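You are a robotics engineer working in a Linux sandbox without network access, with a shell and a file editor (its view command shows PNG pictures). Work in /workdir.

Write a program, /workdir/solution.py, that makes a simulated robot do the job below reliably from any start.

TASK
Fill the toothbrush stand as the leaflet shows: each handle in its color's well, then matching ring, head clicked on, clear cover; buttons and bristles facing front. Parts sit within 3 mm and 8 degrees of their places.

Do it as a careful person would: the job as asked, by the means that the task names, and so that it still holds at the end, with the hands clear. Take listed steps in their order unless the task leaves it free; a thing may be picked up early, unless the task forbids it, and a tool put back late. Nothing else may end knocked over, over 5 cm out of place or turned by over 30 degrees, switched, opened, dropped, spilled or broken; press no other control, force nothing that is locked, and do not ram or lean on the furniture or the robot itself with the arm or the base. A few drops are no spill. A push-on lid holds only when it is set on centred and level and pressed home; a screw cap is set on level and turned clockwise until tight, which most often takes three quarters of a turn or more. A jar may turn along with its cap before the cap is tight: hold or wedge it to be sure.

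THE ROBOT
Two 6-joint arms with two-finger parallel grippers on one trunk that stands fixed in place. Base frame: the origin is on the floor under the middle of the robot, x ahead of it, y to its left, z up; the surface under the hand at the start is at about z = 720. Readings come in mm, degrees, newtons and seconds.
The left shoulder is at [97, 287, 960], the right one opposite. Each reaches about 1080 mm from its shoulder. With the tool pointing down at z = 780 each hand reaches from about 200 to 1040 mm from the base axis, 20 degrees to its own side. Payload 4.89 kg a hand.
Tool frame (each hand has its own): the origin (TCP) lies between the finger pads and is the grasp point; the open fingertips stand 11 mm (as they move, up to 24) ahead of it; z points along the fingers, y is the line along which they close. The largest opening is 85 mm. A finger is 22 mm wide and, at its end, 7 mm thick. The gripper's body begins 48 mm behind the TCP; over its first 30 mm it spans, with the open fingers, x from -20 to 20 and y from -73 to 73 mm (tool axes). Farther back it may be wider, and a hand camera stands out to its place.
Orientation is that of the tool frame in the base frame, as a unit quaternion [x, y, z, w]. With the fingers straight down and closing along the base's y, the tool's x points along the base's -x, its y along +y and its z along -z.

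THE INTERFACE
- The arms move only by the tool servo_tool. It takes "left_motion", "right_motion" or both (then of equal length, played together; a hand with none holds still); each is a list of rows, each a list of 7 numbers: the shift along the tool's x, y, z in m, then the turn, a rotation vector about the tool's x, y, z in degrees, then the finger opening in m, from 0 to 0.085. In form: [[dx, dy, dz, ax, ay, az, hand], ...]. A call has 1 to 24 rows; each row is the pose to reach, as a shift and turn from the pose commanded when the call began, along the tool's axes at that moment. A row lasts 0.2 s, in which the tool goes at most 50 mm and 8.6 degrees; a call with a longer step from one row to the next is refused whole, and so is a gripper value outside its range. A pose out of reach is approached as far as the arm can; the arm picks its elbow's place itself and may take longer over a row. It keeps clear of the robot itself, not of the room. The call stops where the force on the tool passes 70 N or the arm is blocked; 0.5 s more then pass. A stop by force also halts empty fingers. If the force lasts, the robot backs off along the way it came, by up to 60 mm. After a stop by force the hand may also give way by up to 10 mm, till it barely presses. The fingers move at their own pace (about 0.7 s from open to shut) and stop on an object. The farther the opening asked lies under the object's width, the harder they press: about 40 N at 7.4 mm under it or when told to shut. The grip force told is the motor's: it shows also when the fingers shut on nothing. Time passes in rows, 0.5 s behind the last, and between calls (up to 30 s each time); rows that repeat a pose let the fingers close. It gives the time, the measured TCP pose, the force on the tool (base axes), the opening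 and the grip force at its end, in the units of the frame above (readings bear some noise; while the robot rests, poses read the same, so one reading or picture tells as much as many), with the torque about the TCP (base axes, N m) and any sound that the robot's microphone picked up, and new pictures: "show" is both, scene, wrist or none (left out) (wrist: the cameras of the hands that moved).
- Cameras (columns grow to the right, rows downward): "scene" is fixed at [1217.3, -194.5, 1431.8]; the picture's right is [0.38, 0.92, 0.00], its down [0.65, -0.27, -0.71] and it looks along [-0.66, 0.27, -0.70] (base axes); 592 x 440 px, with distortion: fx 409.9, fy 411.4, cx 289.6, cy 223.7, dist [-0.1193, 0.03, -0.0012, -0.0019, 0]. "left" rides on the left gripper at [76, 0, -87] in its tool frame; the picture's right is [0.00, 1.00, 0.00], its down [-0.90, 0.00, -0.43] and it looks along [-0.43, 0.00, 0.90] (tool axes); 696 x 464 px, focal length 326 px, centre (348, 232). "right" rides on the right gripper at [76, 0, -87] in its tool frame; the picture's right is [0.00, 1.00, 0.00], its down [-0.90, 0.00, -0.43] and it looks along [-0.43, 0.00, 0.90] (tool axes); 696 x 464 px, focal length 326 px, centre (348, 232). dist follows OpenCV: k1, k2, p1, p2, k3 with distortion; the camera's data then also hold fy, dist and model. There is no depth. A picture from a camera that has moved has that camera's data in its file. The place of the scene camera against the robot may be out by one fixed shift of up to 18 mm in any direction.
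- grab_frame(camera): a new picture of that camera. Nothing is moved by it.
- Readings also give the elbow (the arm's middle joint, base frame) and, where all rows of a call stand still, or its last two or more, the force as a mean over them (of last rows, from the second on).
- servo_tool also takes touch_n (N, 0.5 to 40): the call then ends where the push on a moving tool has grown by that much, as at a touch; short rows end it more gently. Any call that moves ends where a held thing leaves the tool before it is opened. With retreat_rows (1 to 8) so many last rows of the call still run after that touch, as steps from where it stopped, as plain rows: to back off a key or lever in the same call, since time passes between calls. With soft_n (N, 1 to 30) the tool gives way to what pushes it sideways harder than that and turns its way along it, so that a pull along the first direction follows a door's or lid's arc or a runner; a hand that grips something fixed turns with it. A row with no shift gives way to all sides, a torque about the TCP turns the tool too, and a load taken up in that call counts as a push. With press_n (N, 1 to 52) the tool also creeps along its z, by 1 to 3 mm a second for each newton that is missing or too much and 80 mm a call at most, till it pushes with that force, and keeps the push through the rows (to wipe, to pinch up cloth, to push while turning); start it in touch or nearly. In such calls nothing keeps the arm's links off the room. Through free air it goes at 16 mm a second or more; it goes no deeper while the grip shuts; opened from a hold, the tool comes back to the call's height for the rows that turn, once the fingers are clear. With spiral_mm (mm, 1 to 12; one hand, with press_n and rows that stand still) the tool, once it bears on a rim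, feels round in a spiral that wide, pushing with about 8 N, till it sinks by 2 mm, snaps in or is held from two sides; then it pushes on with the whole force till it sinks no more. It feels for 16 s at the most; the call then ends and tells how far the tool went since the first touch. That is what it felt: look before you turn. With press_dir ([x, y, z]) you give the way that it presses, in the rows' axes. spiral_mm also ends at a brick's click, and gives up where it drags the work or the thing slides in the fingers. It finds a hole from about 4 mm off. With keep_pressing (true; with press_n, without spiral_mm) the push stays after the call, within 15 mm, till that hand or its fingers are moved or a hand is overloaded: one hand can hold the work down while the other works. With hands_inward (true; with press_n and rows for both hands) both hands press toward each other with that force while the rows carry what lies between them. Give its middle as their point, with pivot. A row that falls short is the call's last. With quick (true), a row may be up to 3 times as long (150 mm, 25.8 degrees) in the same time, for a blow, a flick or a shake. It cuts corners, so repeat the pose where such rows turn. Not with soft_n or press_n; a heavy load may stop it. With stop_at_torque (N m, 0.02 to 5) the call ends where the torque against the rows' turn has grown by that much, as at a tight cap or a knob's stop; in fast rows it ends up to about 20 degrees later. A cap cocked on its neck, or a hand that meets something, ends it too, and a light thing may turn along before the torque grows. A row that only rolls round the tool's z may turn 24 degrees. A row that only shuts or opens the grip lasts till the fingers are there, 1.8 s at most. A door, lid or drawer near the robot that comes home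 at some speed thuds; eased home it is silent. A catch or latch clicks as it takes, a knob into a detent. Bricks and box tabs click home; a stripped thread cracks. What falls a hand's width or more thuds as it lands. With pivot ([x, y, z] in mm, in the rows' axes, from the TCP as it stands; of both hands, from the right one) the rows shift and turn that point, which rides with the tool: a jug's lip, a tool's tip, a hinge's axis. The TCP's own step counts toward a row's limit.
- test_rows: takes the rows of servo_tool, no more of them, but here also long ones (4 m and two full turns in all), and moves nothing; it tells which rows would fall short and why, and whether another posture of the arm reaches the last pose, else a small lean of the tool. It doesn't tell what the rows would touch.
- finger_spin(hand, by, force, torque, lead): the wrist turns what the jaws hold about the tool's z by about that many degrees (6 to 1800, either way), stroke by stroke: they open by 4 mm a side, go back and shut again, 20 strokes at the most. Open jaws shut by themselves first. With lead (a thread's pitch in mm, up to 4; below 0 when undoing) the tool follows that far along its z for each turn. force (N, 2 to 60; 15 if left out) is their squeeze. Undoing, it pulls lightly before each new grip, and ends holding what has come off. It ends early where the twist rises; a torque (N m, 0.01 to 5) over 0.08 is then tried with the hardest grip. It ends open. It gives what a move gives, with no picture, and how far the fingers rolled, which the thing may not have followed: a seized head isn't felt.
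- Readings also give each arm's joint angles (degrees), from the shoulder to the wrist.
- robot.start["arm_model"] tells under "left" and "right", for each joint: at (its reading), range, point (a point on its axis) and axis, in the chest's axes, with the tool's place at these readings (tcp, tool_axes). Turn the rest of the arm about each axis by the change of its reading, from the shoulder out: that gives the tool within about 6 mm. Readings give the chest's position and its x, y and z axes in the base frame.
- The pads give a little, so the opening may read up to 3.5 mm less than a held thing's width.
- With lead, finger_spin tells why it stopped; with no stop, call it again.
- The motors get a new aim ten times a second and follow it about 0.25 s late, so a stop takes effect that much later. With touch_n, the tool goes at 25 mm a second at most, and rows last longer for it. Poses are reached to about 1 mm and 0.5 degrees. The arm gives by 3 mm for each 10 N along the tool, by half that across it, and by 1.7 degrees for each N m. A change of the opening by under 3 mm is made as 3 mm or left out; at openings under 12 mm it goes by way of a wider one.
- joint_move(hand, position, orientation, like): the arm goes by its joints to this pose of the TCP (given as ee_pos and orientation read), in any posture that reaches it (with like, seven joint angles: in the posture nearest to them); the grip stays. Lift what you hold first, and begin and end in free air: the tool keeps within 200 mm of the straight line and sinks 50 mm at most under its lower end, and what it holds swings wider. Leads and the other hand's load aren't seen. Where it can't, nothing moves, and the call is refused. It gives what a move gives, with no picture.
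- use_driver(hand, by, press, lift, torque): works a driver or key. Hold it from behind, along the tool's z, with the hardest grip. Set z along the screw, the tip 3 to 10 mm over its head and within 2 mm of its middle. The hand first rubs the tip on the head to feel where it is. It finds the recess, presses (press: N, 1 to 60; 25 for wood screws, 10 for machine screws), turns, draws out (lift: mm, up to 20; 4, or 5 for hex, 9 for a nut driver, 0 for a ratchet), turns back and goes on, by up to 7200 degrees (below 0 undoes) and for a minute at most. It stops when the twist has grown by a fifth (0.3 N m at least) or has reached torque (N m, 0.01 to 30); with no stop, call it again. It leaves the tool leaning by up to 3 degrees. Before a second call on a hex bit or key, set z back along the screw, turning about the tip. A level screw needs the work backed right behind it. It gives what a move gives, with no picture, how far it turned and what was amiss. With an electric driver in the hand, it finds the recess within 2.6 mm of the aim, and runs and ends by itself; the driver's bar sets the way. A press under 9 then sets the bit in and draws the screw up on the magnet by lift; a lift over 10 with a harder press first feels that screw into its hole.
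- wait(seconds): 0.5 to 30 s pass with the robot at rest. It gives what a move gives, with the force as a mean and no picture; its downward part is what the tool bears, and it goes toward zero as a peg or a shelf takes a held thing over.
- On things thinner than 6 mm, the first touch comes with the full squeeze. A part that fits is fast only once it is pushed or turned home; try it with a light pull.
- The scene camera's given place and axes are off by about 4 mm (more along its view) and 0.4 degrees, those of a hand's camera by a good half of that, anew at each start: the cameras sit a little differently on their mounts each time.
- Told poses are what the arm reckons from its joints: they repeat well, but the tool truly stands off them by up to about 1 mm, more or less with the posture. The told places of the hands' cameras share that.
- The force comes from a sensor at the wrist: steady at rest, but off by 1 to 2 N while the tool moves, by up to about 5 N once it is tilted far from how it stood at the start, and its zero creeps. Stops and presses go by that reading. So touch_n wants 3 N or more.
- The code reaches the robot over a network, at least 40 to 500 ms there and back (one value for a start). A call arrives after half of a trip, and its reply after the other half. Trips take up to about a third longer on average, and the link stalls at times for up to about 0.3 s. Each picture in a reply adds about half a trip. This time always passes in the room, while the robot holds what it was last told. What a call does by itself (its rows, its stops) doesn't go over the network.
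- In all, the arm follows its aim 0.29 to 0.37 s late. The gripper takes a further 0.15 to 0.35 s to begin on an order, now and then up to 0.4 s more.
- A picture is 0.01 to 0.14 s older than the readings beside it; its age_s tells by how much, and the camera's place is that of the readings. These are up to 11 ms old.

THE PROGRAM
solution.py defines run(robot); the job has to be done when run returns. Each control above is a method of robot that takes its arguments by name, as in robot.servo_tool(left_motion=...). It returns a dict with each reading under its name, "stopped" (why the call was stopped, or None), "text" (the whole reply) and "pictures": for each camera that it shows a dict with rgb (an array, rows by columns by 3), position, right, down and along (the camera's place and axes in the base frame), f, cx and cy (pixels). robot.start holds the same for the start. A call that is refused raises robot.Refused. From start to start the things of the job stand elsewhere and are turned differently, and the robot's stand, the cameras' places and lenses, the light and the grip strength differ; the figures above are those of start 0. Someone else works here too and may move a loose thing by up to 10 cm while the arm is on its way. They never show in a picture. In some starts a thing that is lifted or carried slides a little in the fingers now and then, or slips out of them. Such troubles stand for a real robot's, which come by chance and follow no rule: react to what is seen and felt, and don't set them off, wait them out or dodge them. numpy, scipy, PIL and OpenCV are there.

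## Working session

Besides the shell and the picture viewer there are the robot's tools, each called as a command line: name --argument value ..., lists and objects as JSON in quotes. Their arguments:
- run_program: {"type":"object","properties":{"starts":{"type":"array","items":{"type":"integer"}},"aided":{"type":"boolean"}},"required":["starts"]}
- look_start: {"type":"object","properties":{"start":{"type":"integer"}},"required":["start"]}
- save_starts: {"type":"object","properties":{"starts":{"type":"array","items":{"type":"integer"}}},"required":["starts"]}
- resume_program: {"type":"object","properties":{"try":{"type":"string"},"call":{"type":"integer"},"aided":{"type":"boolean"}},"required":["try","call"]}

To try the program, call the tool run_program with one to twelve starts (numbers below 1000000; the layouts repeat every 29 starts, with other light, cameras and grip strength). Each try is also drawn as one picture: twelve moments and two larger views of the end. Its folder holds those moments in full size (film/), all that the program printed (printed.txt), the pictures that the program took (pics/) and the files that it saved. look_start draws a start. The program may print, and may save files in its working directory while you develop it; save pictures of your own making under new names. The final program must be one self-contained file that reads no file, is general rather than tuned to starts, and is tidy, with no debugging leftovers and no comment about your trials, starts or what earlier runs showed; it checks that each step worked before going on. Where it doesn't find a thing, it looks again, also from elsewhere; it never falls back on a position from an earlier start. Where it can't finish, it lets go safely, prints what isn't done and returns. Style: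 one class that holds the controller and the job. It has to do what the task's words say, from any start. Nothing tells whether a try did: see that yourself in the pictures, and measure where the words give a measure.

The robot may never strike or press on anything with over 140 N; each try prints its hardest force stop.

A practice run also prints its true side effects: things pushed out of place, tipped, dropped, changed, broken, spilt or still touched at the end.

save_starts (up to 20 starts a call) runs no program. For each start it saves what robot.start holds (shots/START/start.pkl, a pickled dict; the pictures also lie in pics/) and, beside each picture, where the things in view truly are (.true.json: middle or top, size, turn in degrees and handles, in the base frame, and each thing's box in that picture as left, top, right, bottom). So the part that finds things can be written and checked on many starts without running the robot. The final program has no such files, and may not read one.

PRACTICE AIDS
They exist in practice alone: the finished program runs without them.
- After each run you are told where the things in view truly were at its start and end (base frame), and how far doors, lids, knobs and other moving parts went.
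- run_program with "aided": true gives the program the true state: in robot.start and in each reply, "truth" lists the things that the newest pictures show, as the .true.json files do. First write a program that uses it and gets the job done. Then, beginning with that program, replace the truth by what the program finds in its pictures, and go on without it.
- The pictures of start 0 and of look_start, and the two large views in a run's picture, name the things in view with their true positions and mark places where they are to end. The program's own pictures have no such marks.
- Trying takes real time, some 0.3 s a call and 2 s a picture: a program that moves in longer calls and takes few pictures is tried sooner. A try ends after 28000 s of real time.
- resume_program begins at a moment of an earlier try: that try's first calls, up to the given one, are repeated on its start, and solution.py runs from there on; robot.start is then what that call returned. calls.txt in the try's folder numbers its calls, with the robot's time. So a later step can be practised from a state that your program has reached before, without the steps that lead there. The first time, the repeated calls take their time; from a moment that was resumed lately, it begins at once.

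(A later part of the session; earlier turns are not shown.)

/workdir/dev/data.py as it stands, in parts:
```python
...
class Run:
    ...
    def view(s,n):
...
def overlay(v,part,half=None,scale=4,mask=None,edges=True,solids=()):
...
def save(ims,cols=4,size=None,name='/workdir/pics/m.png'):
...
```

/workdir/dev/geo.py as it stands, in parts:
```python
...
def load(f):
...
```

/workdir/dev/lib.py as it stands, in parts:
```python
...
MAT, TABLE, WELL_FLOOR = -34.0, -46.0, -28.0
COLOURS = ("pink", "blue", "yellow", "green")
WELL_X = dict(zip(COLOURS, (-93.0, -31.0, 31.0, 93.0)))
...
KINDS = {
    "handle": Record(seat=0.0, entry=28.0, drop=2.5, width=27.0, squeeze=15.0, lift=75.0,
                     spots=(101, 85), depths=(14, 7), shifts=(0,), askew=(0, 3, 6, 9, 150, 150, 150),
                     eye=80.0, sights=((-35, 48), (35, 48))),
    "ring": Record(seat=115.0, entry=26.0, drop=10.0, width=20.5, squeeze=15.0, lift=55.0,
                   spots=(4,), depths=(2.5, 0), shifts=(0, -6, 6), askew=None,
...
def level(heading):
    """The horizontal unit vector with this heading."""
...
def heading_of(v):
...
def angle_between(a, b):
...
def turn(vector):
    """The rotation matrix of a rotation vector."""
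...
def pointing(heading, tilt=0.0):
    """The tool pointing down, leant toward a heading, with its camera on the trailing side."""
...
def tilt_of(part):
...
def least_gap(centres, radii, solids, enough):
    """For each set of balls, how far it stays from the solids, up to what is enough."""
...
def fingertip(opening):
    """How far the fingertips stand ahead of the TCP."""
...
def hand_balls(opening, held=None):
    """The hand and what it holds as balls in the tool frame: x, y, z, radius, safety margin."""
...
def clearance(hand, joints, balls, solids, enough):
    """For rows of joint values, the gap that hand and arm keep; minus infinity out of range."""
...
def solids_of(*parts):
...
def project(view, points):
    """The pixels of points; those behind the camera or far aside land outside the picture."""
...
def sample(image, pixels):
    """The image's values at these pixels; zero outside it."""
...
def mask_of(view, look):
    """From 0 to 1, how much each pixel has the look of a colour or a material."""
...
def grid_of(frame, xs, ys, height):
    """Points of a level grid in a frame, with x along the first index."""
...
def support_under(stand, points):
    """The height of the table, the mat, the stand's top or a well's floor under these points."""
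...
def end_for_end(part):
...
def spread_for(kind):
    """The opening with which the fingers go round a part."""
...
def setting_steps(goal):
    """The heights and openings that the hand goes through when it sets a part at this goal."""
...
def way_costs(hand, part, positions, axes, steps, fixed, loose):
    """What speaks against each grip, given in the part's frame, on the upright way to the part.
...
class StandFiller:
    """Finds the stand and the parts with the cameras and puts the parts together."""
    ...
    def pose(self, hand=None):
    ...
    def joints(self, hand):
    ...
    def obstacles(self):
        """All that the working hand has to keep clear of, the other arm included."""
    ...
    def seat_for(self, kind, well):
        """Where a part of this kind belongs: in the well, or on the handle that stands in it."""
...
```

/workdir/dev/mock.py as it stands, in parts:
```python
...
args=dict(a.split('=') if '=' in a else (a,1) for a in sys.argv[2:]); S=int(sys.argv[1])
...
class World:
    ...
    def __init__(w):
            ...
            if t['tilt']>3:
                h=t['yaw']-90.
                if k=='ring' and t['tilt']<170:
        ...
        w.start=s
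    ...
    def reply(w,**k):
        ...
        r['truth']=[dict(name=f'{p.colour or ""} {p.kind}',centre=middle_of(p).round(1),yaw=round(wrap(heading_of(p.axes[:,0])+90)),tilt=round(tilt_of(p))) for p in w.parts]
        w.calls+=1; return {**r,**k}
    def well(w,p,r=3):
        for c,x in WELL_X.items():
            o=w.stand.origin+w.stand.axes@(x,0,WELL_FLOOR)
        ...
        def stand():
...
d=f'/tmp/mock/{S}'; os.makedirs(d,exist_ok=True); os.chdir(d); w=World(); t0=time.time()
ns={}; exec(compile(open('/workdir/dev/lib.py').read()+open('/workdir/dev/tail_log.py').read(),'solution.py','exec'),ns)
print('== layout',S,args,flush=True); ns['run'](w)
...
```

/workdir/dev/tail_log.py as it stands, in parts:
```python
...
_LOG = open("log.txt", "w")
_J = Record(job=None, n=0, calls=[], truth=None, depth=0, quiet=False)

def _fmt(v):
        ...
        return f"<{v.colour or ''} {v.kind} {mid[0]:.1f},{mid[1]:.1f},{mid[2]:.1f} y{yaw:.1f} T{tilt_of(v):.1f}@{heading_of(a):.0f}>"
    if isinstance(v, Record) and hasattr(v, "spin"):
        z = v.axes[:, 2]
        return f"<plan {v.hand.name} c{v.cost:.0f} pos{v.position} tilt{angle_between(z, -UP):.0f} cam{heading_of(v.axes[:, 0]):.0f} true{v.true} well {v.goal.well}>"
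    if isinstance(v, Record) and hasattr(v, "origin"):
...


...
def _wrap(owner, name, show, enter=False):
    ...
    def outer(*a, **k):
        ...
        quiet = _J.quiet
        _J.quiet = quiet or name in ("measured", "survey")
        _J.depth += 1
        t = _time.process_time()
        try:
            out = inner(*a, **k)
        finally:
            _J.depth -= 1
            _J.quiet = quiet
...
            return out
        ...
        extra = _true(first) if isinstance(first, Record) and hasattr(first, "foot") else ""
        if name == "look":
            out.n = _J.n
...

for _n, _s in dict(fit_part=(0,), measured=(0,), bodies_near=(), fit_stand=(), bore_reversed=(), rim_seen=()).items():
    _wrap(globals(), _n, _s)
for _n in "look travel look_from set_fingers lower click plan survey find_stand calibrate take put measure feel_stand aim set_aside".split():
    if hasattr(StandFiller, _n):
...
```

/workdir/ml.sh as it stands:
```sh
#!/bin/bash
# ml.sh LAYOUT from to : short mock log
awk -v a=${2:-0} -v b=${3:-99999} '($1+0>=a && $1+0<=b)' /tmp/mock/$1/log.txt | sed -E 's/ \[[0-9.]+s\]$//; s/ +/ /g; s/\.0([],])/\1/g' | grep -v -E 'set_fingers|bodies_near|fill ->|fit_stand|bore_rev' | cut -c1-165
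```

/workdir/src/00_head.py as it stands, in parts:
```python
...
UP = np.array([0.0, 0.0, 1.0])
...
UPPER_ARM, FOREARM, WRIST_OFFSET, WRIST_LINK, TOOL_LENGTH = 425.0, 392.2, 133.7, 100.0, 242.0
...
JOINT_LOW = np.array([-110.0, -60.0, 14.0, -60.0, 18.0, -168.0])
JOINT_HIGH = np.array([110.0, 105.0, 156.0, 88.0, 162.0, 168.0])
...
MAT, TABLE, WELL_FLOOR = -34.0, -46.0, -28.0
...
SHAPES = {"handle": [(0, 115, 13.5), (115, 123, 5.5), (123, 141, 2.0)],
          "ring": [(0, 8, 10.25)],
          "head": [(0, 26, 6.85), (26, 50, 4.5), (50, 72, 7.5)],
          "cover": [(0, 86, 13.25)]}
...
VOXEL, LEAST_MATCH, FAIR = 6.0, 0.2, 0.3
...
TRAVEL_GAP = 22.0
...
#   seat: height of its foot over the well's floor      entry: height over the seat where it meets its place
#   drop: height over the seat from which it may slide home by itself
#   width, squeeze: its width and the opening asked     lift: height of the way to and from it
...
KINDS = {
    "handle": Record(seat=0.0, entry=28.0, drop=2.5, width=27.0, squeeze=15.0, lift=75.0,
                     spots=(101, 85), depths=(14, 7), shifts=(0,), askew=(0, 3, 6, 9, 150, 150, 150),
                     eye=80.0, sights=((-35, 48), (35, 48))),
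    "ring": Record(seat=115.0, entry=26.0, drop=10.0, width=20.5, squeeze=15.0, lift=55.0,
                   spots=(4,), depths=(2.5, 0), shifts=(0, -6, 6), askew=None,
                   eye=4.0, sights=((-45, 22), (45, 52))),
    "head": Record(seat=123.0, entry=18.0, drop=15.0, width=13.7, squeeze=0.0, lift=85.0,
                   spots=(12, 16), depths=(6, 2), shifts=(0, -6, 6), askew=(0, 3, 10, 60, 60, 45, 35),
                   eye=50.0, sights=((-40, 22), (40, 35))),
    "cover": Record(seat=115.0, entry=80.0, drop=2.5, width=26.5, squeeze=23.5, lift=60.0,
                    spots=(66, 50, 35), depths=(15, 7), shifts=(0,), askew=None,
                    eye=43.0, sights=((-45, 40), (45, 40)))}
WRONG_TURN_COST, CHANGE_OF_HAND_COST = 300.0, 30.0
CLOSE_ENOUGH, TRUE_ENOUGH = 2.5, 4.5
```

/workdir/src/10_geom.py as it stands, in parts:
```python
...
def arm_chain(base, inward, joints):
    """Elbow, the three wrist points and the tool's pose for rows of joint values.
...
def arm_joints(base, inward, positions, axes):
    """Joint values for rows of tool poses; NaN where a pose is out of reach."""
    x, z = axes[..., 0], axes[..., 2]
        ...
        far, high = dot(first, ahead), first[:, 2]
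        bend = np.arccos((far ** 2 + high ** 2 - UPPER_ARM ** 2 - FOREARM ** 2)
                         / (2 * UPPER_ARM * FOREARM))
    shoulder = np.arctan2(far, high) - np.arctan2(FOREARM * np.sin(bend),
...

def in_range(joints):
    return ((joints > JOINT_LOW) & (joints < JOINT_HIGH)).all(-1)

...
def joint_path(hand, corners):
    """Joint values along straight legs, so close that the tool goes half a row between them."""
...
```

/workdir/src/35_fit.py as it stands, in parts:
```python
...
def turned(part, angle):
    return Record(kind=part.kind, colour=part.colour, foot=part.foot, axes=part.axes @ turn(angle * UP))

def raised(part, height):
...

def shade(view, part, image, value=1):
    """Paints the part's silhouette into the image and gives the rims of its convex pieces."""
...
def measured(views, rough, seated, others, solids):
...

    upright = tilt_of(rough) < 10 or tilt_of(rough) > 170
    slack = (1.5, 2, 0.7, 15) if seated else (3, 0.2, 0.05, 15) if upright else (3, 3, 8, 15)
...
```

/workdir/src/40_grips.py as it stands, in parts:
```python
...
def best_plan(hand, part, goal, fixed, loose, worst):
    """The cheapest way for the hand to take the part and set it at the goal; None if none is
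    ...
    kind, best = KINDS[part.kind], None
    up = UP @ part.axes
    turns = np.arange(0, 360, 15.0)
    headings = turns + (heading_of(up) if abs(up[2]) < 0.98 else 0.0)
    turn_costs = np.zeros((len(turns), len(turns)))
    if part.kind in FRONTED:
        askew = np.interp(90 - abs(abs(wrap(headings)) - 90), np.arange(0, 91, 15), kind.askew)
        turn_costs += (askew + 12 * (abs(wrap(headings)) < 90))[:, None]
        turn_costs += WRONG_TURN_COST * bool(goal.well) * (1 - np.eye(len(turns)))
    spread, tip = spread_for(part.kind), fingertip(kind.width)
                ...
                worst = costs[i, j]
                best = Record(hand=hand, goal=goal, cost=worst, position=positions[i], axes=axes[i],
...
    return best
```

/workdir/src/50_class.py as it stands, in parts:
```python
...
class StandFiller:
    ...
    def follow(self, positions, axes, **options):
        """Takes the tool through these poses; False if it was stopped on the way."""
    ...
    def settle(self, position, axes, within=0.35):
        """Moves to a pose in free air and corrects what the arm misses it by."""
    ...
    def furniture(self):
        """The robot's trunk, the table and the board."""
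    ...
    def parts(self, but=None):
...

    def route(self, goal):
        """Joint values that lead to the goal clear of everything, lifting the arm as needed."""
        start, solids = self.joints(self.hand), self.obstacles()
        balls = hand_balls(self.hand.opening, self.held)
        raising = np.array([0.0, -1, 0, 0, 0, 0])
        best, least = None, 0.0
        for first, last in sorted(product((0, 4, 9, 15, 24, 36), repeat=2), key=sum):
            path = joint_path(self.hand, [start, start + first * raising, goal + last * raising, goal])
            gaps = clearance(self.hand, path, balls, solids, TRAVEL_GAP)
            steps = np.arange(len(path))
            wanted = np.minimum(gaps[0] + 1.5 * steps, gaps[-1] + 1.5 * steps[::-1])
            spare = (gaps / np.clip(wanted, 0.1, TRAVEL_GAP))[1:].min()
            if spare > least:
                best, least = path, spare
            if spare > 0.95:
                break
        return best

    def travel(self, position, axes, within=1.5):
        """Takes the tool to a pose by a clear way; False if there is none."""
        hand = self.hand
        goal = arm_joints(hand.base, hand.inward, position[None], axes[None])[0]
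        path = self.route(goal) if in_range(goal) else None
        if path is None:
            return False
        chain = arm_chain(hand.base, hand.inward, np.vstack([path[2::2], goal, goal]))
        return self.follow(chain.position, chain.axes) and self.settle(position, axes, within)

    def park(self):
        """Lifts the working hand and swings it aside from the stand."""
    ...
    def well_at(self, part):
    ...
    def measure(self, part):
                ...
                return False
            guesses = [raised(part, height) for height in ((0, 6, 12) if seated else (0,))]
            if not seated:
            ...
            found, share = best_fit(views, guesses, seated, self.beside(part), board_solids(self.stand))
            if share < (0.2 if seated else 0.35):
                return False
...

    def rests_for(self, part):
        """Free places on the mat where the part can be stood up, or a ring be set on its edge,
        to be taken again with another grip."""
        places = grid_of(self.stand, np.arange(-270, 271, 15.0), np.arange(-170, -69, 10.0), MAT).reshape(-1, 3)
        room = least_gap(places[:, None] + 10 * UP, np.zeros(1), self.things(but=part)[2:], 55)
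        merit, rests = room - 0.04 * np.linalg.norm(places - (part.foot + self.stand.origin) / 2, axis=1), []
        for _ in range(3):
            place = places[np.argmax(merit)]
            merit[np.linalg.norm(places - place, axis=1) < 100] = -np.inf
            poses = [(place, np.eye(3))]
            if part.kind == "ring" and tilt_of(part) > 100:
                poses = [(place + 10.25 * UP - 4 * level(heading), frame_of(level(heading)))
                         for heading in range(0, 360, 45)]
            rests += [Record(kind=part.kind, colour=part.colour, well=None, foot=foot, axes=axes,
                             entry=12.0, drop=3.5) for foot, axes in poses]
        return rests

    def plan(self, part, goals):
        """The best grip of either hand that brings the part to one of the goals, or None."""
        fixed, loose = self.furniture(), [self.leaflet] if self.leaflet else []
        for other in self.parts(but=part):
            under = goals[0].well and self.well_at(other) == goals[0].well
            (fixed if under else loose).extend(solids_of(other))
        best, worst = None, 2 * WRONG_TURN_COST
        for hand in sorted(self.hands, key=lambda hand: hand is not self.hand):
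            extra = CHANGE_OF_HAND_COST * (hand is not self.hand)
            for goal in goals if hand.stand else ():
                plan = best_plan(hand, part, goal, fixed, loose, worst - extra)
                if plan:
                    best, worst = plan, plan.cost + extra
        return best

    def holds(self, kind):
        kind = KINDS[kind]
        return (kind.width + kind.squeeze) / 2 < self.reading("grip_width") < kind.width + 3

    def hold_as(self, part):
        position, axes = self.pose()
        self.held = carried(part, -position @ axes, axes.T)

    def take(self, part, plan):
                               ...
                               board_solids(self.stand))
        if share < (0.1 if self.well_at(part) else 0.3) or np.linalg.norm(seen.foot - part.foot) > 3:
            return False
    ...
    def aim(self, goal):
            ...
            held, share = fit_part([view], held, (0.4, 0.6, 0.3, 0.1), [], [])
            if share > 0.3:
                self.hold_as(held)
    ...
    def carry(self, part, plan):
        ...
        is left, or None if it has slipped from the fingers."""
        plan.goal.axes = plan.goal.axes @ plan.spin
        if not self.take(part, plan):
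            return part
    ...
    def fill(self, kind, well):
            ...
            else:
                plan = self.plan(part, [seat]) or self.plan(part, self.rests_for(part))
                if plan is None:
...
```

```bash
cd /workdir && cat > dev/t1.py <<'E'
from data import *
r=Run('014')
ims=[]
for c,ns in zip(COLOURS,((93,95,235,237),(122,124,266,268),(152,154,296,298),(205,207,326,328))):
    for n in ns:
        v=r.view(n); p=Record(kind='ring',colour=c,foot=v.stand.origin+v.stand.axes@(WELL_X[c],0,WELL_FLOOR+115),axes=np.eye(3))
        ims+= [overlay(v,p,half=36,scale=2.5,edges=None),overlay(v,p,half=36,scale=2.5,edges=False,mask=c)]
save(ims,8)
E
cd dev && python t1.py
```

```text
(no output)
```

View /workdir/pics/m.png

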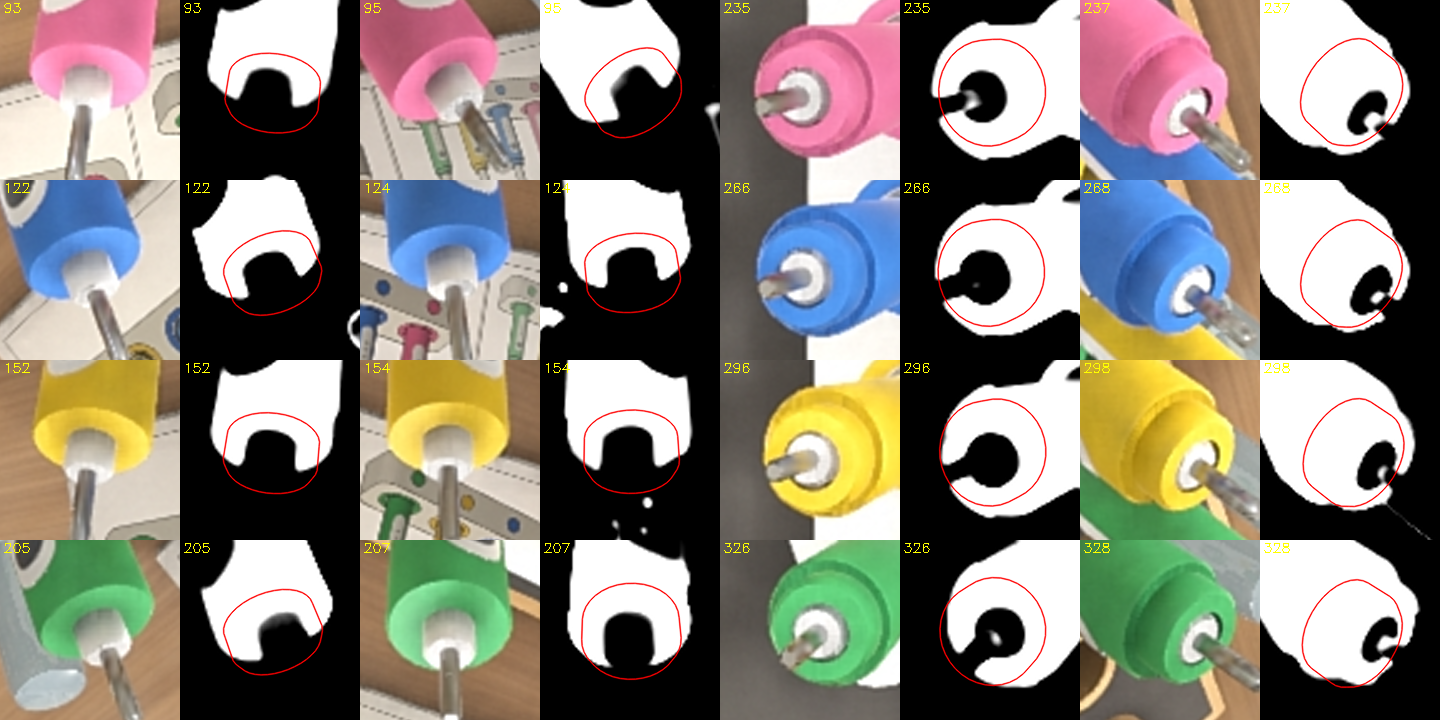

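```bash
cd /workdir && python - <<'E'
def sub(f,a,b,n=1):
    s=open(f).read(); assert s.count(a)>=1,(f,a); assert n==0 or s.count(a)==n,(f,a,s.count(a)); open(f,'w').write(s.replace(a,b))
def between(f,a,b,new):
    s=open(f).read(); i=s.index(a); j=s.index(b,i); open(f,'w').write(s[:i]+new+s[j:])
F='src/35_fit.py'; C='src/50_class.py'; G='src/40_grips.py'
sub(F,'def shade(','''def ring_shown(views, ring):
    """From 0 to 1, how well the most slanting view shows a ring at this height round its shaft:
    the near side of its top has its colour, and its bore has not."""
    view = max(views, key=lambda view: angle_between(view.position - ring.foot, UP))
    near = heading_of(view.position - ring.foot)
    top, bore = (sample(mask_of(view, ring.colour), project(view, ring.foot + 8 * UP + points)).mean()
                 for points in (8.5 * level(near + np.arange(-20, 21, 10)), 3.5 * level(np.arange(0, 360, 30))))
    return max(top - bore, 0)


def shade(''')
sub(F,'''    upright = tilt_of(rough) < 10''','''    if seated and rough.kind == "ring":
        return rough, ring_shown(views, rough)
    upright = tilt_of(rough) < 10''')
sub(C,"if share < (0.1 if self.well_at(part) else 0.3) or","if share < FAIR and not self.well_at(part) or")
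sub(C,"if share < (0.2 if seated else 0.35):","if share < FAIR:")
sub(C,"if share > 0.3:","if share > FAIR:",2)
between(C,'    def rests_for','    def holds(','''    def rests_for(self, part):
        """Free places on the mat where the part can be stood or laid, to be taken with another grip."""
        length, radius, things = SHAPES[part.kind][-1][1], SHAPES[part.kind][0][2], self.things(but=part)[2:]
        places = grid_of(self.stand, np.arange(-270, 271, 15.0), np.arange(-150, -69, 10.0), MAT).reshape(-1, 3)
        merit = (least_gap(places[:, None] + 10 * UP, np.zeros(1), things, 55)
                 - 0.04 * np.linalg.norm(places - (part.foot + self.stand.origin) / 2, axis=1))
        lying = turn((90 - tilt_of(part)) * level(heading_of(part.axes[:, 2]) + 90)) @ part.axes
        rests = []
        for _ in range(4):
            place = places[np.argmax(merit)]
            merit[np.linalg.norm(places - place, axis=1) < 90] = -np.inf
            poses = [(place + radius * UP - axes[:, 2] * length / 2, axes)
                     for axes in turn(np.arange(0, 360, 45)[:, None] * UP) @ lying]
            for foot, axes in [(place, np.eye(3))] + poses:
                spine = foot + np.linspace(0, length, 15)[:, None] * axes[:, 2]
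                if (least_gap(spine[None], np.full(15, radius), things, 5)[0] >= 5
                        and np.ptp(support_under(self.stand, spine)) == 0):
                    rests.append(Record(kind=part.kind, colour=part.colour, well=None, foot=foot, axes=axes,
                                        entry=12.0, drop=3.5))
        return rests

    def plan(self, part, goal, worst=2 * WRONG_TURN_COST, placed=None):
        """The best grip of either hand that brings the part, as it is or as it will be placed, to
        the goal; None if none is cheaper than worst."""
        fixed, loose, best = self.furniture(), [self.leaflet] if self.leaflet else [], None
        for other in self.parts(but=part):
            (fixed if goal.well and self.well_at(other) == goal.well else loose).extend(solids_of(other))
        for hand in sorted(self.hands, key=lambda hand: hand is not self.hand):
            extra = CHANGE_OF_HAND_COST * (hand is not self.hand)
            plan = hand.stand and best_plan(hand, placed or part, goal, fixed, loose, worst - extra)
            if plan:
                plan.cost += extra
                best, worst = plan, plan.cost
        return best

    def plan_for(self, part, seat):
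        """The grip that brings the part to its seat, or else to a rest from which it gets there."""
        best = self.plan(part, seat)
        worst = 3 * WRONG_TURN_COST if best is None else best.cost - REST_COST
        for rest in self.rests_for(part):
            if worst < 2 * REST_COST and best:
                break
            first = self.plan(part, rest, worst - 50)
            second = first and self.plan(part, seat, worst - first.cost, first.goal)
            if second:
                best, worst = first, first.cost + second.cost
        return best

''')
sub(C,"plan = self.plan(part, [seat]) or self.plan(part, self.rests_for(part))","plan = self.plan_for(part, seat)")
sub(C,"        plan.goal.axes = plan.goal.axes @ plan.spin\n","")
sub(G,'''                best = Record(hand=hand, goal=goal, cost=worst, position=positions[i], axes=axes[i],
                              spin=turn((headings[j] - headings[i]) * UP), true=i == j)''','''                best = Record(hand=hand, goal=turned(goal, headings[j] - headings[i]), cost=worst,
                              position=positions[i], axes=axes[i], true=i == j)''')
sub(G,"WRONG_TURN_COST * bool(goal.well) *","WRONG_TURN_COST * bool(goal.well or tilt_of(goal) > 45) *")
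sub(F,'''    return Record(kind=part.kind, colour=part.colour, foot=part.foot, axes=part.axes @ turn(angle * UP))''','''    return Record(**{**vars(part), "axes": part.axes @ turn(angle * UP)})''')
sub('src/00_head.py','WRONG_TURN_COST, CHANGE_OF_HAND_COST = 300.0, 30.0','WRONG_TURN_COST, REST_COST, CHANGE_OF_HAND_COST = 300.0, 90.0, 30.0')
sub('src/00_head.py','spots=(66, 50, 35)','spots=(66, 50, 35, 20)')
T='dev/tail_log.py'
sub(T,'hasattr(v, "spin")','hasattr(v, "true")')
sub(T,'click plan survey','click plan_for survey')
sub(T,"well {v.goal.well}>","to {v.goal.well or _fmt(v.goal)}>")
sub(T,'''if quiet and name in ("fit_part", "bodies_near", "bore_reversed_", "rim_seen_"):''','''if quiet and name in ("fit_part", "bodies_near") or _J.surveying and name != "survey" and name != "look" and name != "fit_stand":''')
sub(T,'''        _J.depth += 1
''','''        _J.depth += 1
        _J.surveying += name == "survey"
''')
sub(T,'''            _J.depth -= 1
''','''            _J.depth -= 1
            _J.surveying -= name == "survey"
''')
sub(T,'quiet=False)','quiet=False, surveying=0)')
sub(T,'measured=(0,), bodies_near=(), fit_stand=(), bore_reversed=(), rim_seen=())','best_fit=(0,), fit_stand=(), bore_reversed=(), rim_seen=())')
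sub(T,'name in ("measured", "survey")','name in ("best_fit", "survey")')
sub(T,'''        if name == "look":''','''        if name in ("rim_seen", "bore_reversed"):
            _J.notes.append(round(float(out), 2 if name == "bore_reversed" else 0))
            return out
        if name == "best_fit":
            extra, _J.notes = extra + f" {_J.notes or ''}", []
        if name == "look":''')
sub(T,'quiet=False,','quiet=False, notes=[],')
sub('dev/mock.py',"h=t['yaw']-90.","h=t['yaw']+(-90. if 'flip' in args else 90.)")
E
./build.sh dev/tail_log.py; cat > dev/t1.py <<'E'
from data import *
r=Run('014')
for c,ns in zip(COLOURS,((93,95,235,237),(122,124,266,268),(152,154,296,298),(205,207,326,328))):
    for pair in (ns[:2],ns[2:]):
        vs=[r.view(n) for n in pair]; v=vs[0]; p=Record(kind='ring',colour=c,foot=v.stand.origin+v.stand.axes@(WELL_X[c],0,WELL_FLOOR+115),axes=np.eye(3))
        print(c,pair,[round(float(ring_shown(vs,raised(p,h))),2) for h in (-6,-3,-1,0,1,3,6,12)])
E
cd dev; python t1.py; cat > ../mk.sh <<'E'
#!/bin/bash
# mk.sh "3" "10 flip" ... : mock runs, two at a time
cd /workdir/dev; export OMP_NUM_THREADS=1 OPENBLAS_NUM_THREADS=1
printf '%s\n' "$@" | xargs -P2 -I{} sh -c 'timeout 500 python mock.py {} 2>&1 | tail -n 14 | cut -c1-200'
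E
chmod +x ../mk.sh; ../mk.sh 3 10 18 19 25 26
```

```text
1685 solution.py
pink (93, 95) [0.96, 0.18, 0.0, 0.0, 0.0, 0.0, 0.0, 0.0]
pink (235, 237) [0.0, 0.33, 0.5, 0.64, 0.82, 0.62, 0.0, 0.69]
blue (122, 124) [0.99, 0.0, 0.0, 0.0, 0.0, 0.0, 0.0, 0.0]
blue (266, 268) [0.0, 0.34, 0.57, 0.75, 0.87, 0.95, 0.0, 0.58]
yellow (152, 154) [1.0, 0.0, 0.0, 0.0, 0.0, 0.0, 0.0, 0.0]
yellow (296, 298) [0.0, 0.32, 0.55, 0.7, 0.91, 0.86, 0.0, 0.6]
green (205, 207) [0.63, 0.73, 0.28, 0.12, 0.04, 0.01, 0.0, 0.0]
green (326, 328) [0.0, 0.25, 0.42, 0.39, 0.43, 0.48, 0.0, 0.46]
== layout 3 {}
  [229] HAND HITS handle [711. -37. 738.] -1
  [229] HAND HITS handle [711. -37. 738.] -3
== 3 OK calls 453 shots 119 takes 17 t 761 real 38
== layout 10 {}
== 10 OK calls 509 shots 131 takes 18 t 899 real 56
== layout 19 {}
== 19 OK calls 468 shots 121 takes 16 t 819 real 43
== layout 25 {}
== 25 OK calls 448 shots 117 takes 17 t 724 real 43
== layout 26 {}
== 26 OK calls 466 shots 119 takes 16 t 814 real 42
== layout 18 {}
```

```bash
cd /workdir; tail -n 12 /tmp/mock/18/log.txt | cut -c1-200; ./ml.sh 10 420 520 | grep -E 'plan|fill'; python tab.py 18
```

```text
 215       travel ([ 441.64 -183.31  838.26]) -> False [0.1s]
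 215       travel ([ 410.77 -176.22  784.38]) -> False [0.2s]
 215       travel ([ 513.64 -240.58  823.8 ]) -> False [0.2s]
 215       travel ([ 423.52 -288.88  812.18]) -> False [0.2s]
 215       travel ([ 445.1  -192.17  840.65]) -> False [0.1s]
 215       travel ([ 534.09 -331.53  824.54]) -> False [0.2s]
 215       travel ([ 446.28 -178.97  799.2 ]) -> False [0.1s]
 215       travel ([ 454.79 -167.58  833.4 ]) -> False [0.1s]
 215       travel ([ 509.13 -249.33  776.43]) -> False [0.2s]
 215       travel ([ 501.03 -241.75  830.05]) -> False [0.2s]
 215     look_from () -> None [3.1s]
 215   measure () -> False [6.5s]
 425 > fill (cover yellow) t=720
 429 plan_for () -> <plan left c83 pos[17.34 -0. 17.72] tilt98 cam-0 trueTrue to < cover 815,-127,745.3 y-91.0 T90.0@-91>>
 436 plan_for () -> <plan left c53 pos[17.34 -0. 17.72] tilt98 cam-0 trueTrue to < cover 815,-127,745.3 y-91.0 T90.0@-91>>
 455 plan_for () -> <plan right c97 pos[12.36 -0. 78.36] tilt45 cam-0 trueTrue to yellow>
 463 plan_for () -> <plan right c67 pos[12.36 -0. 78.36] tilt45 cam-0 trueTrue to yellow>
 483 > fill (cover green) t=844
 488 plan_for () -> <plan right c66 pos[12.36 0. 78.36] tilt45 cam0 trueTrue to green>
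==  18 16 cam [ 719.9 -280.4 1702.8] (440, 592, 3) 514 326.0 (464, 696, 3) L [682.0, 291.7, 1033.0] R [506.3, -240.6, 1089.3] [0.0, 0.1, 960.1]
   H g 455,18,803 y-55; b 530,18,803 y40; p 930,18,803 y-30; y 1005,18,803 y60
   B  640,-87,768 y25;  700,-87,768 y-40;  760,-88,768 y10;  820,-87,768 y55
   R p 454,-215,724 y56 T180; y 636,-157,736 y-172; g 865,-137,736 y0; b 930,-137,736 y0
   C  456,68,775 y-147;  634,127,737 y6 T86;  905,123,746 y129 T71;  909,-231,733 y176 T90
```

```bash
cd /workdir && ./ml.sh 18 160 215 | awk '!/travel/ || c++<3' | head -40
```

```text
 161 best_fit ((v159 v161)) -> (<pink ring 454,-215,724.0 y90.0 T180.0@49> 0.99) TRUE [ 454. -215. 724.] y90 T180 d[-0. -0. 0.] [-0.56, -0.56, 0.12]
 161 plan_for () -> None
 180 survey () -> None
 199 survey () -> None
 200 survey () -> None
 201 survey () -> None
 201 > fill (ring blue) t=373
 201 travel ([919.41 -74.8 790.75]) -> False
 201 travel ([ 914.48 -167.17 812.4 ]) -> False
 201 travel ([ 916.21 -164. 851.16]) -> False
 201 look_from () -> None
 201 look_from () -> None
 201 measure () -> False
 202 survey () -> None
 202 look_from () -> None
 202 look_from () -> None
 202 measure () -> False
 203 survey () -> None
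 203 look_from () -> None
 203 look_from () -> None
 203 measure () -> False
 204 survey () -> None
 204 look_from () -> None
 204 look_from () -> None
 204 measure () -> False
 205 survey () -> None
 205 look_from () -> None
 205 look_from () -> None
 205 measure () -> False
 205 > fill (ring yellow) t=377
 205 look_from () -> None
 205 look_from () -> None
 205 measure () -> False
 206 survey () -> None
 206 look_from () -> None
 206 look_from () -> None
 206 measure () -> False
 207 survey () -> None
 207 look_from () -> None
 207 look_from () -> None
```

```bash
cd /workdir/dev && python - <<'E'
s=open('mock.py').read()
s=s.replace("        w.calls+=1; return {**r,**k}","        w.calls+=1\n        if w.calls>int(args.get('stop',1500)): raise RuntimeError('stop')\n        return {**r,**k}")
s=s.replace("bad=[f'","job=ns['_J'].job; job.robot=None; pickle.dump(vars(job),open('job.pkl','wb'))\nbad=[f'")
open('mock.py','w').write(s)
E
python mock.py 18 stop=200 2>&1 | tail -2 | cut -c1-100; cat > t1.py <<'E'
from data import *
j=StandFiller.__new__(StandFiller); vars(j).update(pickle.load(open('/tmp/mock/18/job.pkl','rb')))
q=j.joints(j.hand); print(j.hand.name,q,j.pose()[0]); balls=hand_balls(85)
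for s in j.obstacles():
    g=clearance(j.hand,q[None],balls,[s],20)[0]
    if g<20: print(g,s.middle,s.half)
print(j.leaflet.middle)
p=[p for p in j.loose if p.kind=='ring' and p.colour=='pink'][0]; print(p.foot,tilt_of(p))
if tilt_of(p)<90: p2=end_for_end(p); p.foot,p.axes=p2.foot,p2.axes
seat=j.seat_for('ring','pink')
for r in j.rests_for(p):
    a=j.plan(p,r); b=j.plan(p,seat,600,r); print(r.foot,round(heading_of(r.axes[:,2])),round(tilt_of(r)),a and round(a.cost),b and round(b.cost))
E
python t1.py
```

```text
== 18 ['ring [ 454. -215.  728.] T180', 'cover [456.  68. 732.] T0', 'ring [ 930. -137.  732.] T0', 
right [ 33.62  53.7   13.99  -6.92  90.9  166.19] [ 633.9  117.6 1108.3]
-inf [  50.06  408.3  1172.04] [210.  210.  272.5]
-inf [ 166.32  546.33 1393.04] [ 85.   85.  256.1]
-inf [ 343.65  653.08 1402.1 ] [ 70.    70.   126.85]
-inf [ 426.99  648.26 1402.1 ] [ 70.  70. 110.]
-inf [ 459.2  686.5 1281.1] [110. 110. 181.]
-inf [ 10.   0. 750.] [140. 565.  50.]
-inf [ 60.  420.1 915.1] [ 80.  80. 115.]
-inf [  60.  -419.9  915.1] [ 80.  80. 115.]
-inf [730.    13.   670.04] [900. 900.  50.]
-inf [729.99 -52.   712.04] [320. 135.  20.]
-inf [730.    13.   736.04] [134.  34.  30.]
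-inf [455.    18.04 735.04] [19.5 19.5 13. ]
-inf [530.    18.03 735.04] [19.5 19.5 13. ]
-inf [930.    17.98 735.04] [19.5 19.5 13. ]
-inf [1005.     17.97  735.04] [19.5 19.5 13. ]
-inf [489.99 -66.96 738.04] [10.5 10.5  6. ]
-inf [559.99 -66.97 738.04] [10.5 10.5  6. ]
-inf [899.99 -67.02 738.04] [10.5 10.5  6. ]
-inf [969.99 -67.03 738.04] [10.5 10.5  6. ]
-inf [639.99 -86.98 741.04] [2. 2. 9.]
-inf [699.99 -86.99 741.04] [2. 2. 9.]
-inf [759.99 -87.   741.04] [2. 2. 9.]
-inf [819.99 -87.01 741.04] [2. 2. 9.]
-inf [455.99  67.99 775.03] [13.25 13.25 43.  ]
-inf [634.   126.8  736.92] [13.25 13.25 43.  ]
-inf [904.96 122.9  746.06] [13.25 13.25 43.  ]
-inf [ 908.98 -230.67  733.13] [13.25 13.25 43.  ]
-inf [759.99 -87.97 745.06] [ 6.85  6.85 13.  ]
-inf [759.99 -87.97 770.06] [ 4.5  4.5 12. ]
-inf [759.99 -87.97 793.06] [ 7.5  7.5 11. ]
-inf [700.   -86.97 745.09] [ 6.85  6.85 13.  ]
-inf [700.   -86.96 770.09] [ 4.5  4.5 12. ]
-inf [699.99 -86.96 793.09] [ 7.5  7.5 11. ]
-inf [640.   -86.97 745.07] [ 6.85  6.85 13.  ]
-inf [640.   -86.97 770.07] [ 4.5  4.5 12. ]
-inf [640.   -86.97 793.07] [ 7.5  7.5 11. ]
-inf [820.   -86.96 745.04] [ 6.85  6.85 13.  ]
-inf [820.   -86.96 770.04] [ 4.5  4.5 12. ]
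-inf [820.   -86.96 793.04] [ 7.5  7.5 11. ]
-inf [ 453.91 -214.77  724.07] [10.25 10.25  4.  ]
-inf [ 929.92 -137.05  735.99] [10.25 10.25  4.  ]
-inf [ 636.   -156.99  736.02] [10.25 10.25  4.  ]
-inf [ 864.85 -137.01  735.99] [10.25 10.25  4.  ]
-inf [637.07  13.14 795.53] [13.5 13.5 57.5]
-inf [636.98  12.99 857.03] [5.5 5.5 4. ]
-inf [636.96  12.96 870.03] [2. 2. 9.]
-inf [699.04  13.19 795.56] [13.5 13.5 57.5]
-inf [698.97  13.01 857.06] [5.5 5.5 4. ]
-inf [698.95  12.97 870.06] [2. 2. 9.]
-inf [760.96  13.16 795.59] [13.5 13.5 57.5]
-inf [761.02  13.02 857.09] [5.5 5.5 4. ]
-inf [761.03  12.99 870.09] [2. 2. 9.]
-inf [823.    13.21 795.52] [13.5 13.5 57.5]
-inf [823.    13.06 857.02] [5.5 5.5 4. ]
-inf [823.    13.03 870.02] [2. 2. 9.]
-inf [826.2  315.57 805.36] [212.  152.5  95. ]
[826.2  315.57 805.36]
[ 453.91 -214.77  728.07] 179.99959402277585
[ 564.98 -136.97  732.04] 0 0 None 0
[ 563.74 -140.78  742.29] 72 90 None 68
[ 566.79 -140.54  742.29] 117 90 None 53
[ 568.78 -138.22  742.29] 162 90 None 53
[ 568.55 -135.17  742.29] -153 90 None 52
[ 566.23 -133.17  742.29] -108 90 None 54
[ 563.17 -133.41  742.29] -63 90 None 53
[ 561.18 -135.73  742.29] -18 90 None 74
[ 561.41 -138.78  742.29] 27 90 None 115
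[ 474.98 -136.96  732.04] 0 0 None 0
[ 473.74 -140.76  742.29] 72 90 None 52
[ 476.79 -140.53  742.29] 117 90 None 53
[ 478.78 -138.21  742.29] 162 90 None 53
[ 478.55 -135.15  742.29] -153 90 None 52
[ 476.23 -133.16  742.29] -108 90 None 54
[ 473.17 -133.39  742.29] -63 90 None 53
[ 471.18 -135.72  742.29] -18 90 None 52
[ 471.41 -138.77  742.29] 27 90 None 52
[ 729.98 -137.    732.04] 0 0 None 2
[ 728.74 -140.8   742.29] 72 90 None None
[ 731.79 -140.56  742.29] 117 90 None None
[ 733.78 -138.24  742.29] 162 90 None None
[ 733.55 -135.19  742.29] -153 90 None 52
[ 731.23 -133.19  742.29] -108 90 None 54
[ 728.17 -133.43  742.29] -63 90 None 53
[ 726.18 -135.75  742.29] -18 90 None 74
[ 726.41 -138.8   742.29] 27 90 None None
[ 999.98 -127.03  732.04] 0 0 None 41
[ 998.74 -130.83  742.29] 72 90 None None
[1001.79 -130.6   742.29] 117 90 None None
[1003.78 -128.28  742.29] 162 90 None 55
[1003.55 -125.22  742.29] -153 90 None 52
[1001.23 -123.23  742.29] -108 90 None 54
[ 998.17 -123.46  742.29] -63 90 None None
[ 996.18 -125.79  742.29] -18 90 None None
[ 996.41 -128.84  742.29] 27 90 None None
```

```bash
cd /workdir/dev && cat > t1.py <<'E'
from data import *
j=StandFiller.__new__(StandFiller); vars(j).update(pickle.load(open('/tmp/mock/18/job.pkl','rb')))
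p=[p for p in j.loose if p.kind=='ring' and p.colour=='pink'][0]
if tilt_of(p)<90: p2=end_for_end(p); p.foot,p.axes=p2.foot,p2.axes
r=j.rests_for(p)[2]; fixed=j.furniture(); kind=KINDS['ring']; spread=spread_for('ring'); tip=fingertip(20.5)
taking = [(0, kind.width, False)] + [(kind.lift * share, spread, True) for share in (1, 0, 0.2, 0.5)]
print(tip,fingertip(spread))
for hand in j.hands[:2]:
  for depth,shift in ((0,6),(0,7.5),(2,9),(1,8),(2.5,9)):
    for tilt in (120,127.5,135,142.5):
      out=[]
      for sg in (1,-1):
       for s2 in (1,-1):
        axes=pointing(np.arange(0,360,15.),sg*tilt); pos=4*UP+axes@(s2*shift,0,depth-tip)
        a=way_costs(hand,p,pos,axes,taking,fixed,[]); b=way_costs(hand,r,pos,axes,setting_steps(r),fixed,[])
        out.append(f'{np.isfinite(a).sum()}/{np.isfinite(b).sum()}')
      print(hand.name,depth,shift,tilt,out)
E
python t1.py
```

```text
24.848812652508414 23.635308033657907
left 0 6 120 ['0/2', '0/2', '0/3', '0/2']
left 0 6 127.5 ['0/0', '0/0', '0/1', '0/0']
left 0 6 135 ['10/0', '0/0', '0/0', '12/0']
left 0 6 142.5 ['14/0', '0/0', '0/0', '14/0']
left 0 7.5 120 ['0/1', '0/2', '0/4', '0/1']
left 0 7.5 127.5 ['7/0', '0/0', '0/2', '0/0']
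left 0 7.5 135 ['10/0', '0/0', '0/0', '12/0']
left 0 7.5 142.5 ['16/0', '0/0', '0/0', '16/0']
left 2 9 120 ['0/0', '0/2', '0/3', '0/0']
left 2 9 127.5 ['8/0', '0/0', '0/1', '0/0']
left 2 9 135 ['10/0', '0/0', '0/0', '12/0']
left 2 9 142.5 ['15/0', '0/0', '0/0', '15/0']
left 1 8 120 ['0/1', '0/2', '0/3', '0/1']
left 1 8 127.5 ['7/0', '0/0', '0/1', '0/0']
left 1 8 135 ['12/0', '0/0', '0/0', '14/0']
left 1 8 142.5 ['15/0', '0/0', '0/0', '15/0']
left 2.5 9 120 ['0/0', '0/2', '0/3', '0/0']
left 2.5 9 127.5 ['8/0', '0/0', '0/1', '0/0']
left 2.5 9 135 ['10/0', '0/0', '0/0', '12/0']
left 2.5 9 142.5 ['15/0', '0/0', '0/0', '15/0']
right 0 6 120 ['0/2', '0/4', '0/4', '0/2']
right 0 6 127.5 ['0/1', '0/4', '0/4', '0/1']
right 0 6 135 ['14/0', '0/4', '0/4', '14/0']
right 0 6 142.5 ['16/0', '0/4', '0/4', '17/0']
right 0 7.5 120 ['7/1', '0/5', '0/5', '0/1']
right 0 7.5 127.5 ['11/1', '0/5', '0/5', '0/1']
right 0 7.5 135 ['14/0', '0/4', '0/4', '14/0']
right 0 7.5 142.5 ['18/0', '0/4', '0/4', '18/0']
right 2 9 120 ['7/0', '0/4', '0/4', '0/0']
right 2 9 127.5 ['12/0', '0/4', '0/4', '0/0']
right 2 9 135 ['15/0', '0/4', '0/4', '14/0']
right 2 9 142.5 ['18/0', '0/4', '0/4', '17/0']
right 1 8 120 ['7/1', '0/4', '0/4', '0/1']
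right 1 8 127.5 ['12/0', '0/4', '0/4', '0/0']
right 1 8 135 ['16/0', '0/4', '0/4', '15/0']
right 1 8 142.5 ['18/0', '0/4', '0/4', '17/0']
right 2.5 9 120 ['6/0', '0/4', '0/4', '0/0']
right 2.5 9 127.5 ['12/0', '0/4', '0/4', '0/0']
right 2.5 9 135 ['15/0', '0/4', '0/4', '14/0']
right 2.5 9 142.5 ['18/0', '0/4', '0/4', '17/0']
```

```bash
cd /workdir && cat > dev/ed.py <<'E'
H,GEO,V,P,F,G,C=['/workdir/src/'+n for n in '00_head.py 10_geom.py 20_views.py 30_parts.py 35_fit.py 40_grips.py 50_class.py'.split()]
T='/workdir/dev/tail_log.py'; M='/workdir/dev/mock.py'
def sub(f,a,b,n=1):
    s=open(f).read(); assert s.count(a)>=1,(f,a); assert n==0 or s.count(a)==n,(f,a,s.count(a)); open(f,'w').write(s.replace(a,b))
def between(f,a,b,new):
    s=open(f).read(); i=s.index(a); j=s.index(b,i); open(f,'w').write(s[:i]+new+s[j:])
E
cd dev && python - <<'E'
from ed import *
sub(GEO,'''        bend = np.arccos((far ** 2 + high ** 2 - UPPER_ARM ** 2 - FOREARM ** 2)
                         / (2 * UPPER_ARM * FOREARM))''','''        bend = np.arccos(np.minimum((far ** 2 + high ** 2 - UPPER_ARM ** 2 - FOREARM ** 2)
                                    / (2 * UPPER_ARM * FOREARM), 1))''')
sub(GEO,'"""Joint values for rows of tool poses; NaN where a pose is out of reach."""','"""Joint values for rows of tool poses; they are out of range where a pose is out of reach."""')
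sub(GEO,'''def in_range(joints):
    return ((joints > JOINT_LOW) & (joints < JOINT_HIGH)).all(-1)''','''def in_range(joints, slack=0.0):
    return ((joints > JOINT_LOW - slack) & (joints < JOINT_HIGH + slack)).all(-1)''')
between(C,'    def route(self','    def park(','''    def route(self, goal):
        """Joint values that lead to the goal clear of everything, lifting the arm as needed."""
        start, goal = np.clip([self.joints(self.hand), goal], JOINT_LOW + 0.1, JOINT_HIGH - 0.1)
        balls, solids = hand_balls(self.hand.opening, self.held), self.obstacles()
        raising = np.array([0.0, -1, 0, 0, 0, 0])
        best, least = None, 0.0
        for first, last in sorted(product((0, 4, 9, 15, 24, 36), repeat=2), key=sum):
            path = joint_path(self.hand, [start, start + first * raising, goal + last * raising, goal])
            gaps, steps = clearance(self.hand, path, balls, solids, TRAVEL_GAP), np.arange(len(path))
            gaps[steps <= first] += max(1 - gaps[0], 0)
            wanted = np.minimum(gaps[0] + 1.5 * steps, gaps[-1] + 1.5 * steps[::-1])
            spare = (gaps / np.clip(wanted, 0.1, TRAVEL_GAP))[1:].min()
            if spare > least:
                best, least = path, spare
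            if spare > 0.95:
                break
        return best

    def travel(self, position, axes, within=1.5):
        """Takes the tool to a pose by a clear way; False if there is none."""
        hand = self.hand
        goal = arm_joints(hand.base, hand.inward, position[None], axes[None])[0]
        path = self.route(goal) if in_range(goal, 5) else None
        if path is None:
            return False
        chain = arm_chain(hand.base, hand.inward, np.vstack([path[2::2], goal, goal]))
        return self.follow(chain.position, chain.axes) and self.settle(position, axes, within)

''')
sub(G,'''    up = UP @ part.axes
    turns = np.arange(0, 360, 15.0)
    headings = turns + (heading_of(up) if abs(up[2]) < 0.98 else 0.0)
    turn_costs = np.zeros((len(turns), len(turns)))
''','''    slanted = [each.axes[2] for each in (part, goal) if abs(each.axes[2, 2]) < 0.98]
    headings = np.arange(0, 360, 15.0) + (heading_of(slanted[0]) if slanted else 0.0)
    turn_costs = np.zeros((len(headings), len(headings)))
''')
sub(G,"np.eye(len(turns))","np.eye(len(headings))")
sub(H,"spots=(4,), depths=(2.5, 0), shifts=(0, -6, 6)","spots=(4,), depths=(2.5, 0), shifts=(0, -7.5, 7.5)")
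sub(H,"seat=0.0, entry=28.0,","seat=0.0, entry=28.0, snags=(),")
sub(H,"seat=115.0, entry=26.0,","seat=115.0, entry=26.0, snags=(7,),")
sub(H,"seat=123.0, entry=18.0,","seat=123.0, entry=18.0, snags=(6, 12),")
sub(H,"seat=115.0, entry=80.0,","seat=115.0, entry=80.0, snags=(8,),")
sub(H,"#   drop: height","#   snags: heights over the seat at which it may get stuck\n#   drop: height")
sub(C,"for height in ((0, 6, 12) if seated else (0,))]","for height in (0, *KINDS[part.kind].snags * seated)]")
sub(F,'''    top, bore = (sample(mask_of(view, ring.colour), project(view, ring.foot + 8 * UP + points)).mean()
                 for''','''    top, bore = (sample(mask_of(view, ring.colour), project(view, ring.foot + 8 * UP + points))
                 for''')
sub(F,"return max(top - bore, 0)","return max(top.mean() - np.percentile(bore, 30), 0)")
E
cd .. && ./build.sh dev/tail_log.py && ./mk.sh 18 3 5 "10 flip" "19 flip" "25 flip"
```

```text
1685 solution.py
== layout 3 {}
  [229] HAND HITS handle [711. -37. 738.] -1
  [229] HAND HITS handle [711. -37. 738.] -3
== 3 OK calls 453 shots 119 takes 17 t 762 real 55
== layout 18 {}
  [193] HAND HITS handle [637.  13. 738.] -1
  [193] HAND HITS handle [637.  13. 738.] -3
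== 18 OK calls 506 shots 127 takes 18 t 881 real 67
== layout 5 {}
  [212] HAND HITS handle [587.  63. 738.] -1
== 5 OK calls 508 shots 131 takes 18 t 861 real 70
== layout 10 {'flip': 1}
== 10 OK calls 512 shots 131 takes 18 t 903 real 88
== layout 19 {'flip': 1}
Not done: the cover at the green well.
== 19 ['cover [364. 137. 733.] T90'] calls 608 shots 175 takes 16 t 1019 real 93
== layout 25 {'flip': 1}
Not done: the cover at the green well.
== 25 ['cover [293. 348. 733.] T90'] calls 566 shots 167 takes 16 t 924 real 139
```

```bash
cd /workdir && ./ml.sh 19 440 480 | tail -12;  ./ml.sh 25 395 430 | tail -12
```

```text
 458 lower () -> None h=-0.0 at [711. 78.2 927.7] F[0. 0. 1.] grip 26.5 0.0
 460 put () -> True
 464 best_fit ((v462 v464)) -> (< cover 711,63,896.1 y165.0 T0.0@160> 1.00) TRUE [711. 63. 896.] y165 T0 d[ 0. -0. 0.1] 
 464 > fill (cover green) t=804
 468 best_fit ((v466 v468)) -> (< cover 348,177.1,732.9 y21.2 T89.9@112> 1.00) TRUE [348. 177. 733.] y22 T90 d[-0. 0.1 -0.1] [0, 54, 0, 54, 1, 1]
 468 plan_for () -> <plan right c96 pos[12.36 0. 78.36] tilt45 cam0 trueTrue to green>
 475 best_fit ((v473 v475)) -> (< cover 348,177.1,733.0 y20.3 T90.0@112> 1.00) TRUE [348. 177. 733.] y22 T90 d[-0. 0.1 -0. ] [0, 54, 0, 54, 1, 0]
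 475 plan_for () -> <plan right c66 pos[12.36 0. 78.36] tilt45 cam0 trueTrue to green>
 476 travel ([334.72 209.86 805.35]) -> False
 476 take () -> False
 480 best_fit ((v478 v480)) -> (< cover 348,177.1,733.0 y21.1 T89.9@112> 1.00) TRUE [348. 177. 733.] y22 T90 d[-0. 0.1 0. ] [0, 54, 0, 54, 1, 1]
 480 plan_for () -> <plan right c66 pos[12.36 0. 78.36] tilt45 cam0 trueTrue to green>
 406 fit_part ((v406)) -> (< cover 726.6,461.2,745.2 y-130.4 T89.9@-40> 0.99) TRUE [726.4 461.3 745.3] y-130 T90 d[ 0.2 -0.1 -0.1]
 411 take () -> True
 414 fit_part ((v414)) -> (< cover 600,546.9,1001.0 y-135.0 T0.1@124> 0.99) TRUE [ 599.9 546.9 1001. ] y-135 T0 d[ 0.1 -0. 0. ]
 414 fit_part ((v414)) -> (<yellow handle 599.8,546.9,808.6 y45.3 T0.1@-23> 0.00) TRUE [599.9 546.8 808.5] y45 T0 d[-0.1 0.1 0.1]
 414 aim () -> None nominal < cover 600,546.9,1001.1 y-135.0 T0.0@144> TRUE [ 599.9 546.9 1001. ] y-135 T0 d[0.1 0. 0.1] goal [599.95 546.85 853.04]
 416 ! touch None at [591.1, 555.7, 931.5] F[0, 0, 1]
 416 lower () -> None h=0.1 at [591.1 555.7 931.5] F[0. 0. 1.] grip 26.5 0.0
 418 put () -> True
 422 best_fit ((v420 v422)) -> (< cover 599.9,546.9,896.1 y-135.0 T0.1@152> 1.00) TRUE [599.9 546.8 896. ] y-135 T0 d[0. 0.1 0.1] 
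 422 > fill (cover green) t=669
 426 best_fit ((v424 v426)) -> (< cover 249.9,348,733.0 y91.5 T89.9@-180> 1.00) TRUE [250. 348. 733.] y90 T90 d[-0.1 0. -0. ] [0, 53, 0, 53, 1, 0]
 426 plan_for () -> <plan right c45 pos[17.49 -0. 66. ] tilt90 cam180 trueTrue to < cover 581.5,330.5,745.3 y-180.0 T90.0@-180>>
```

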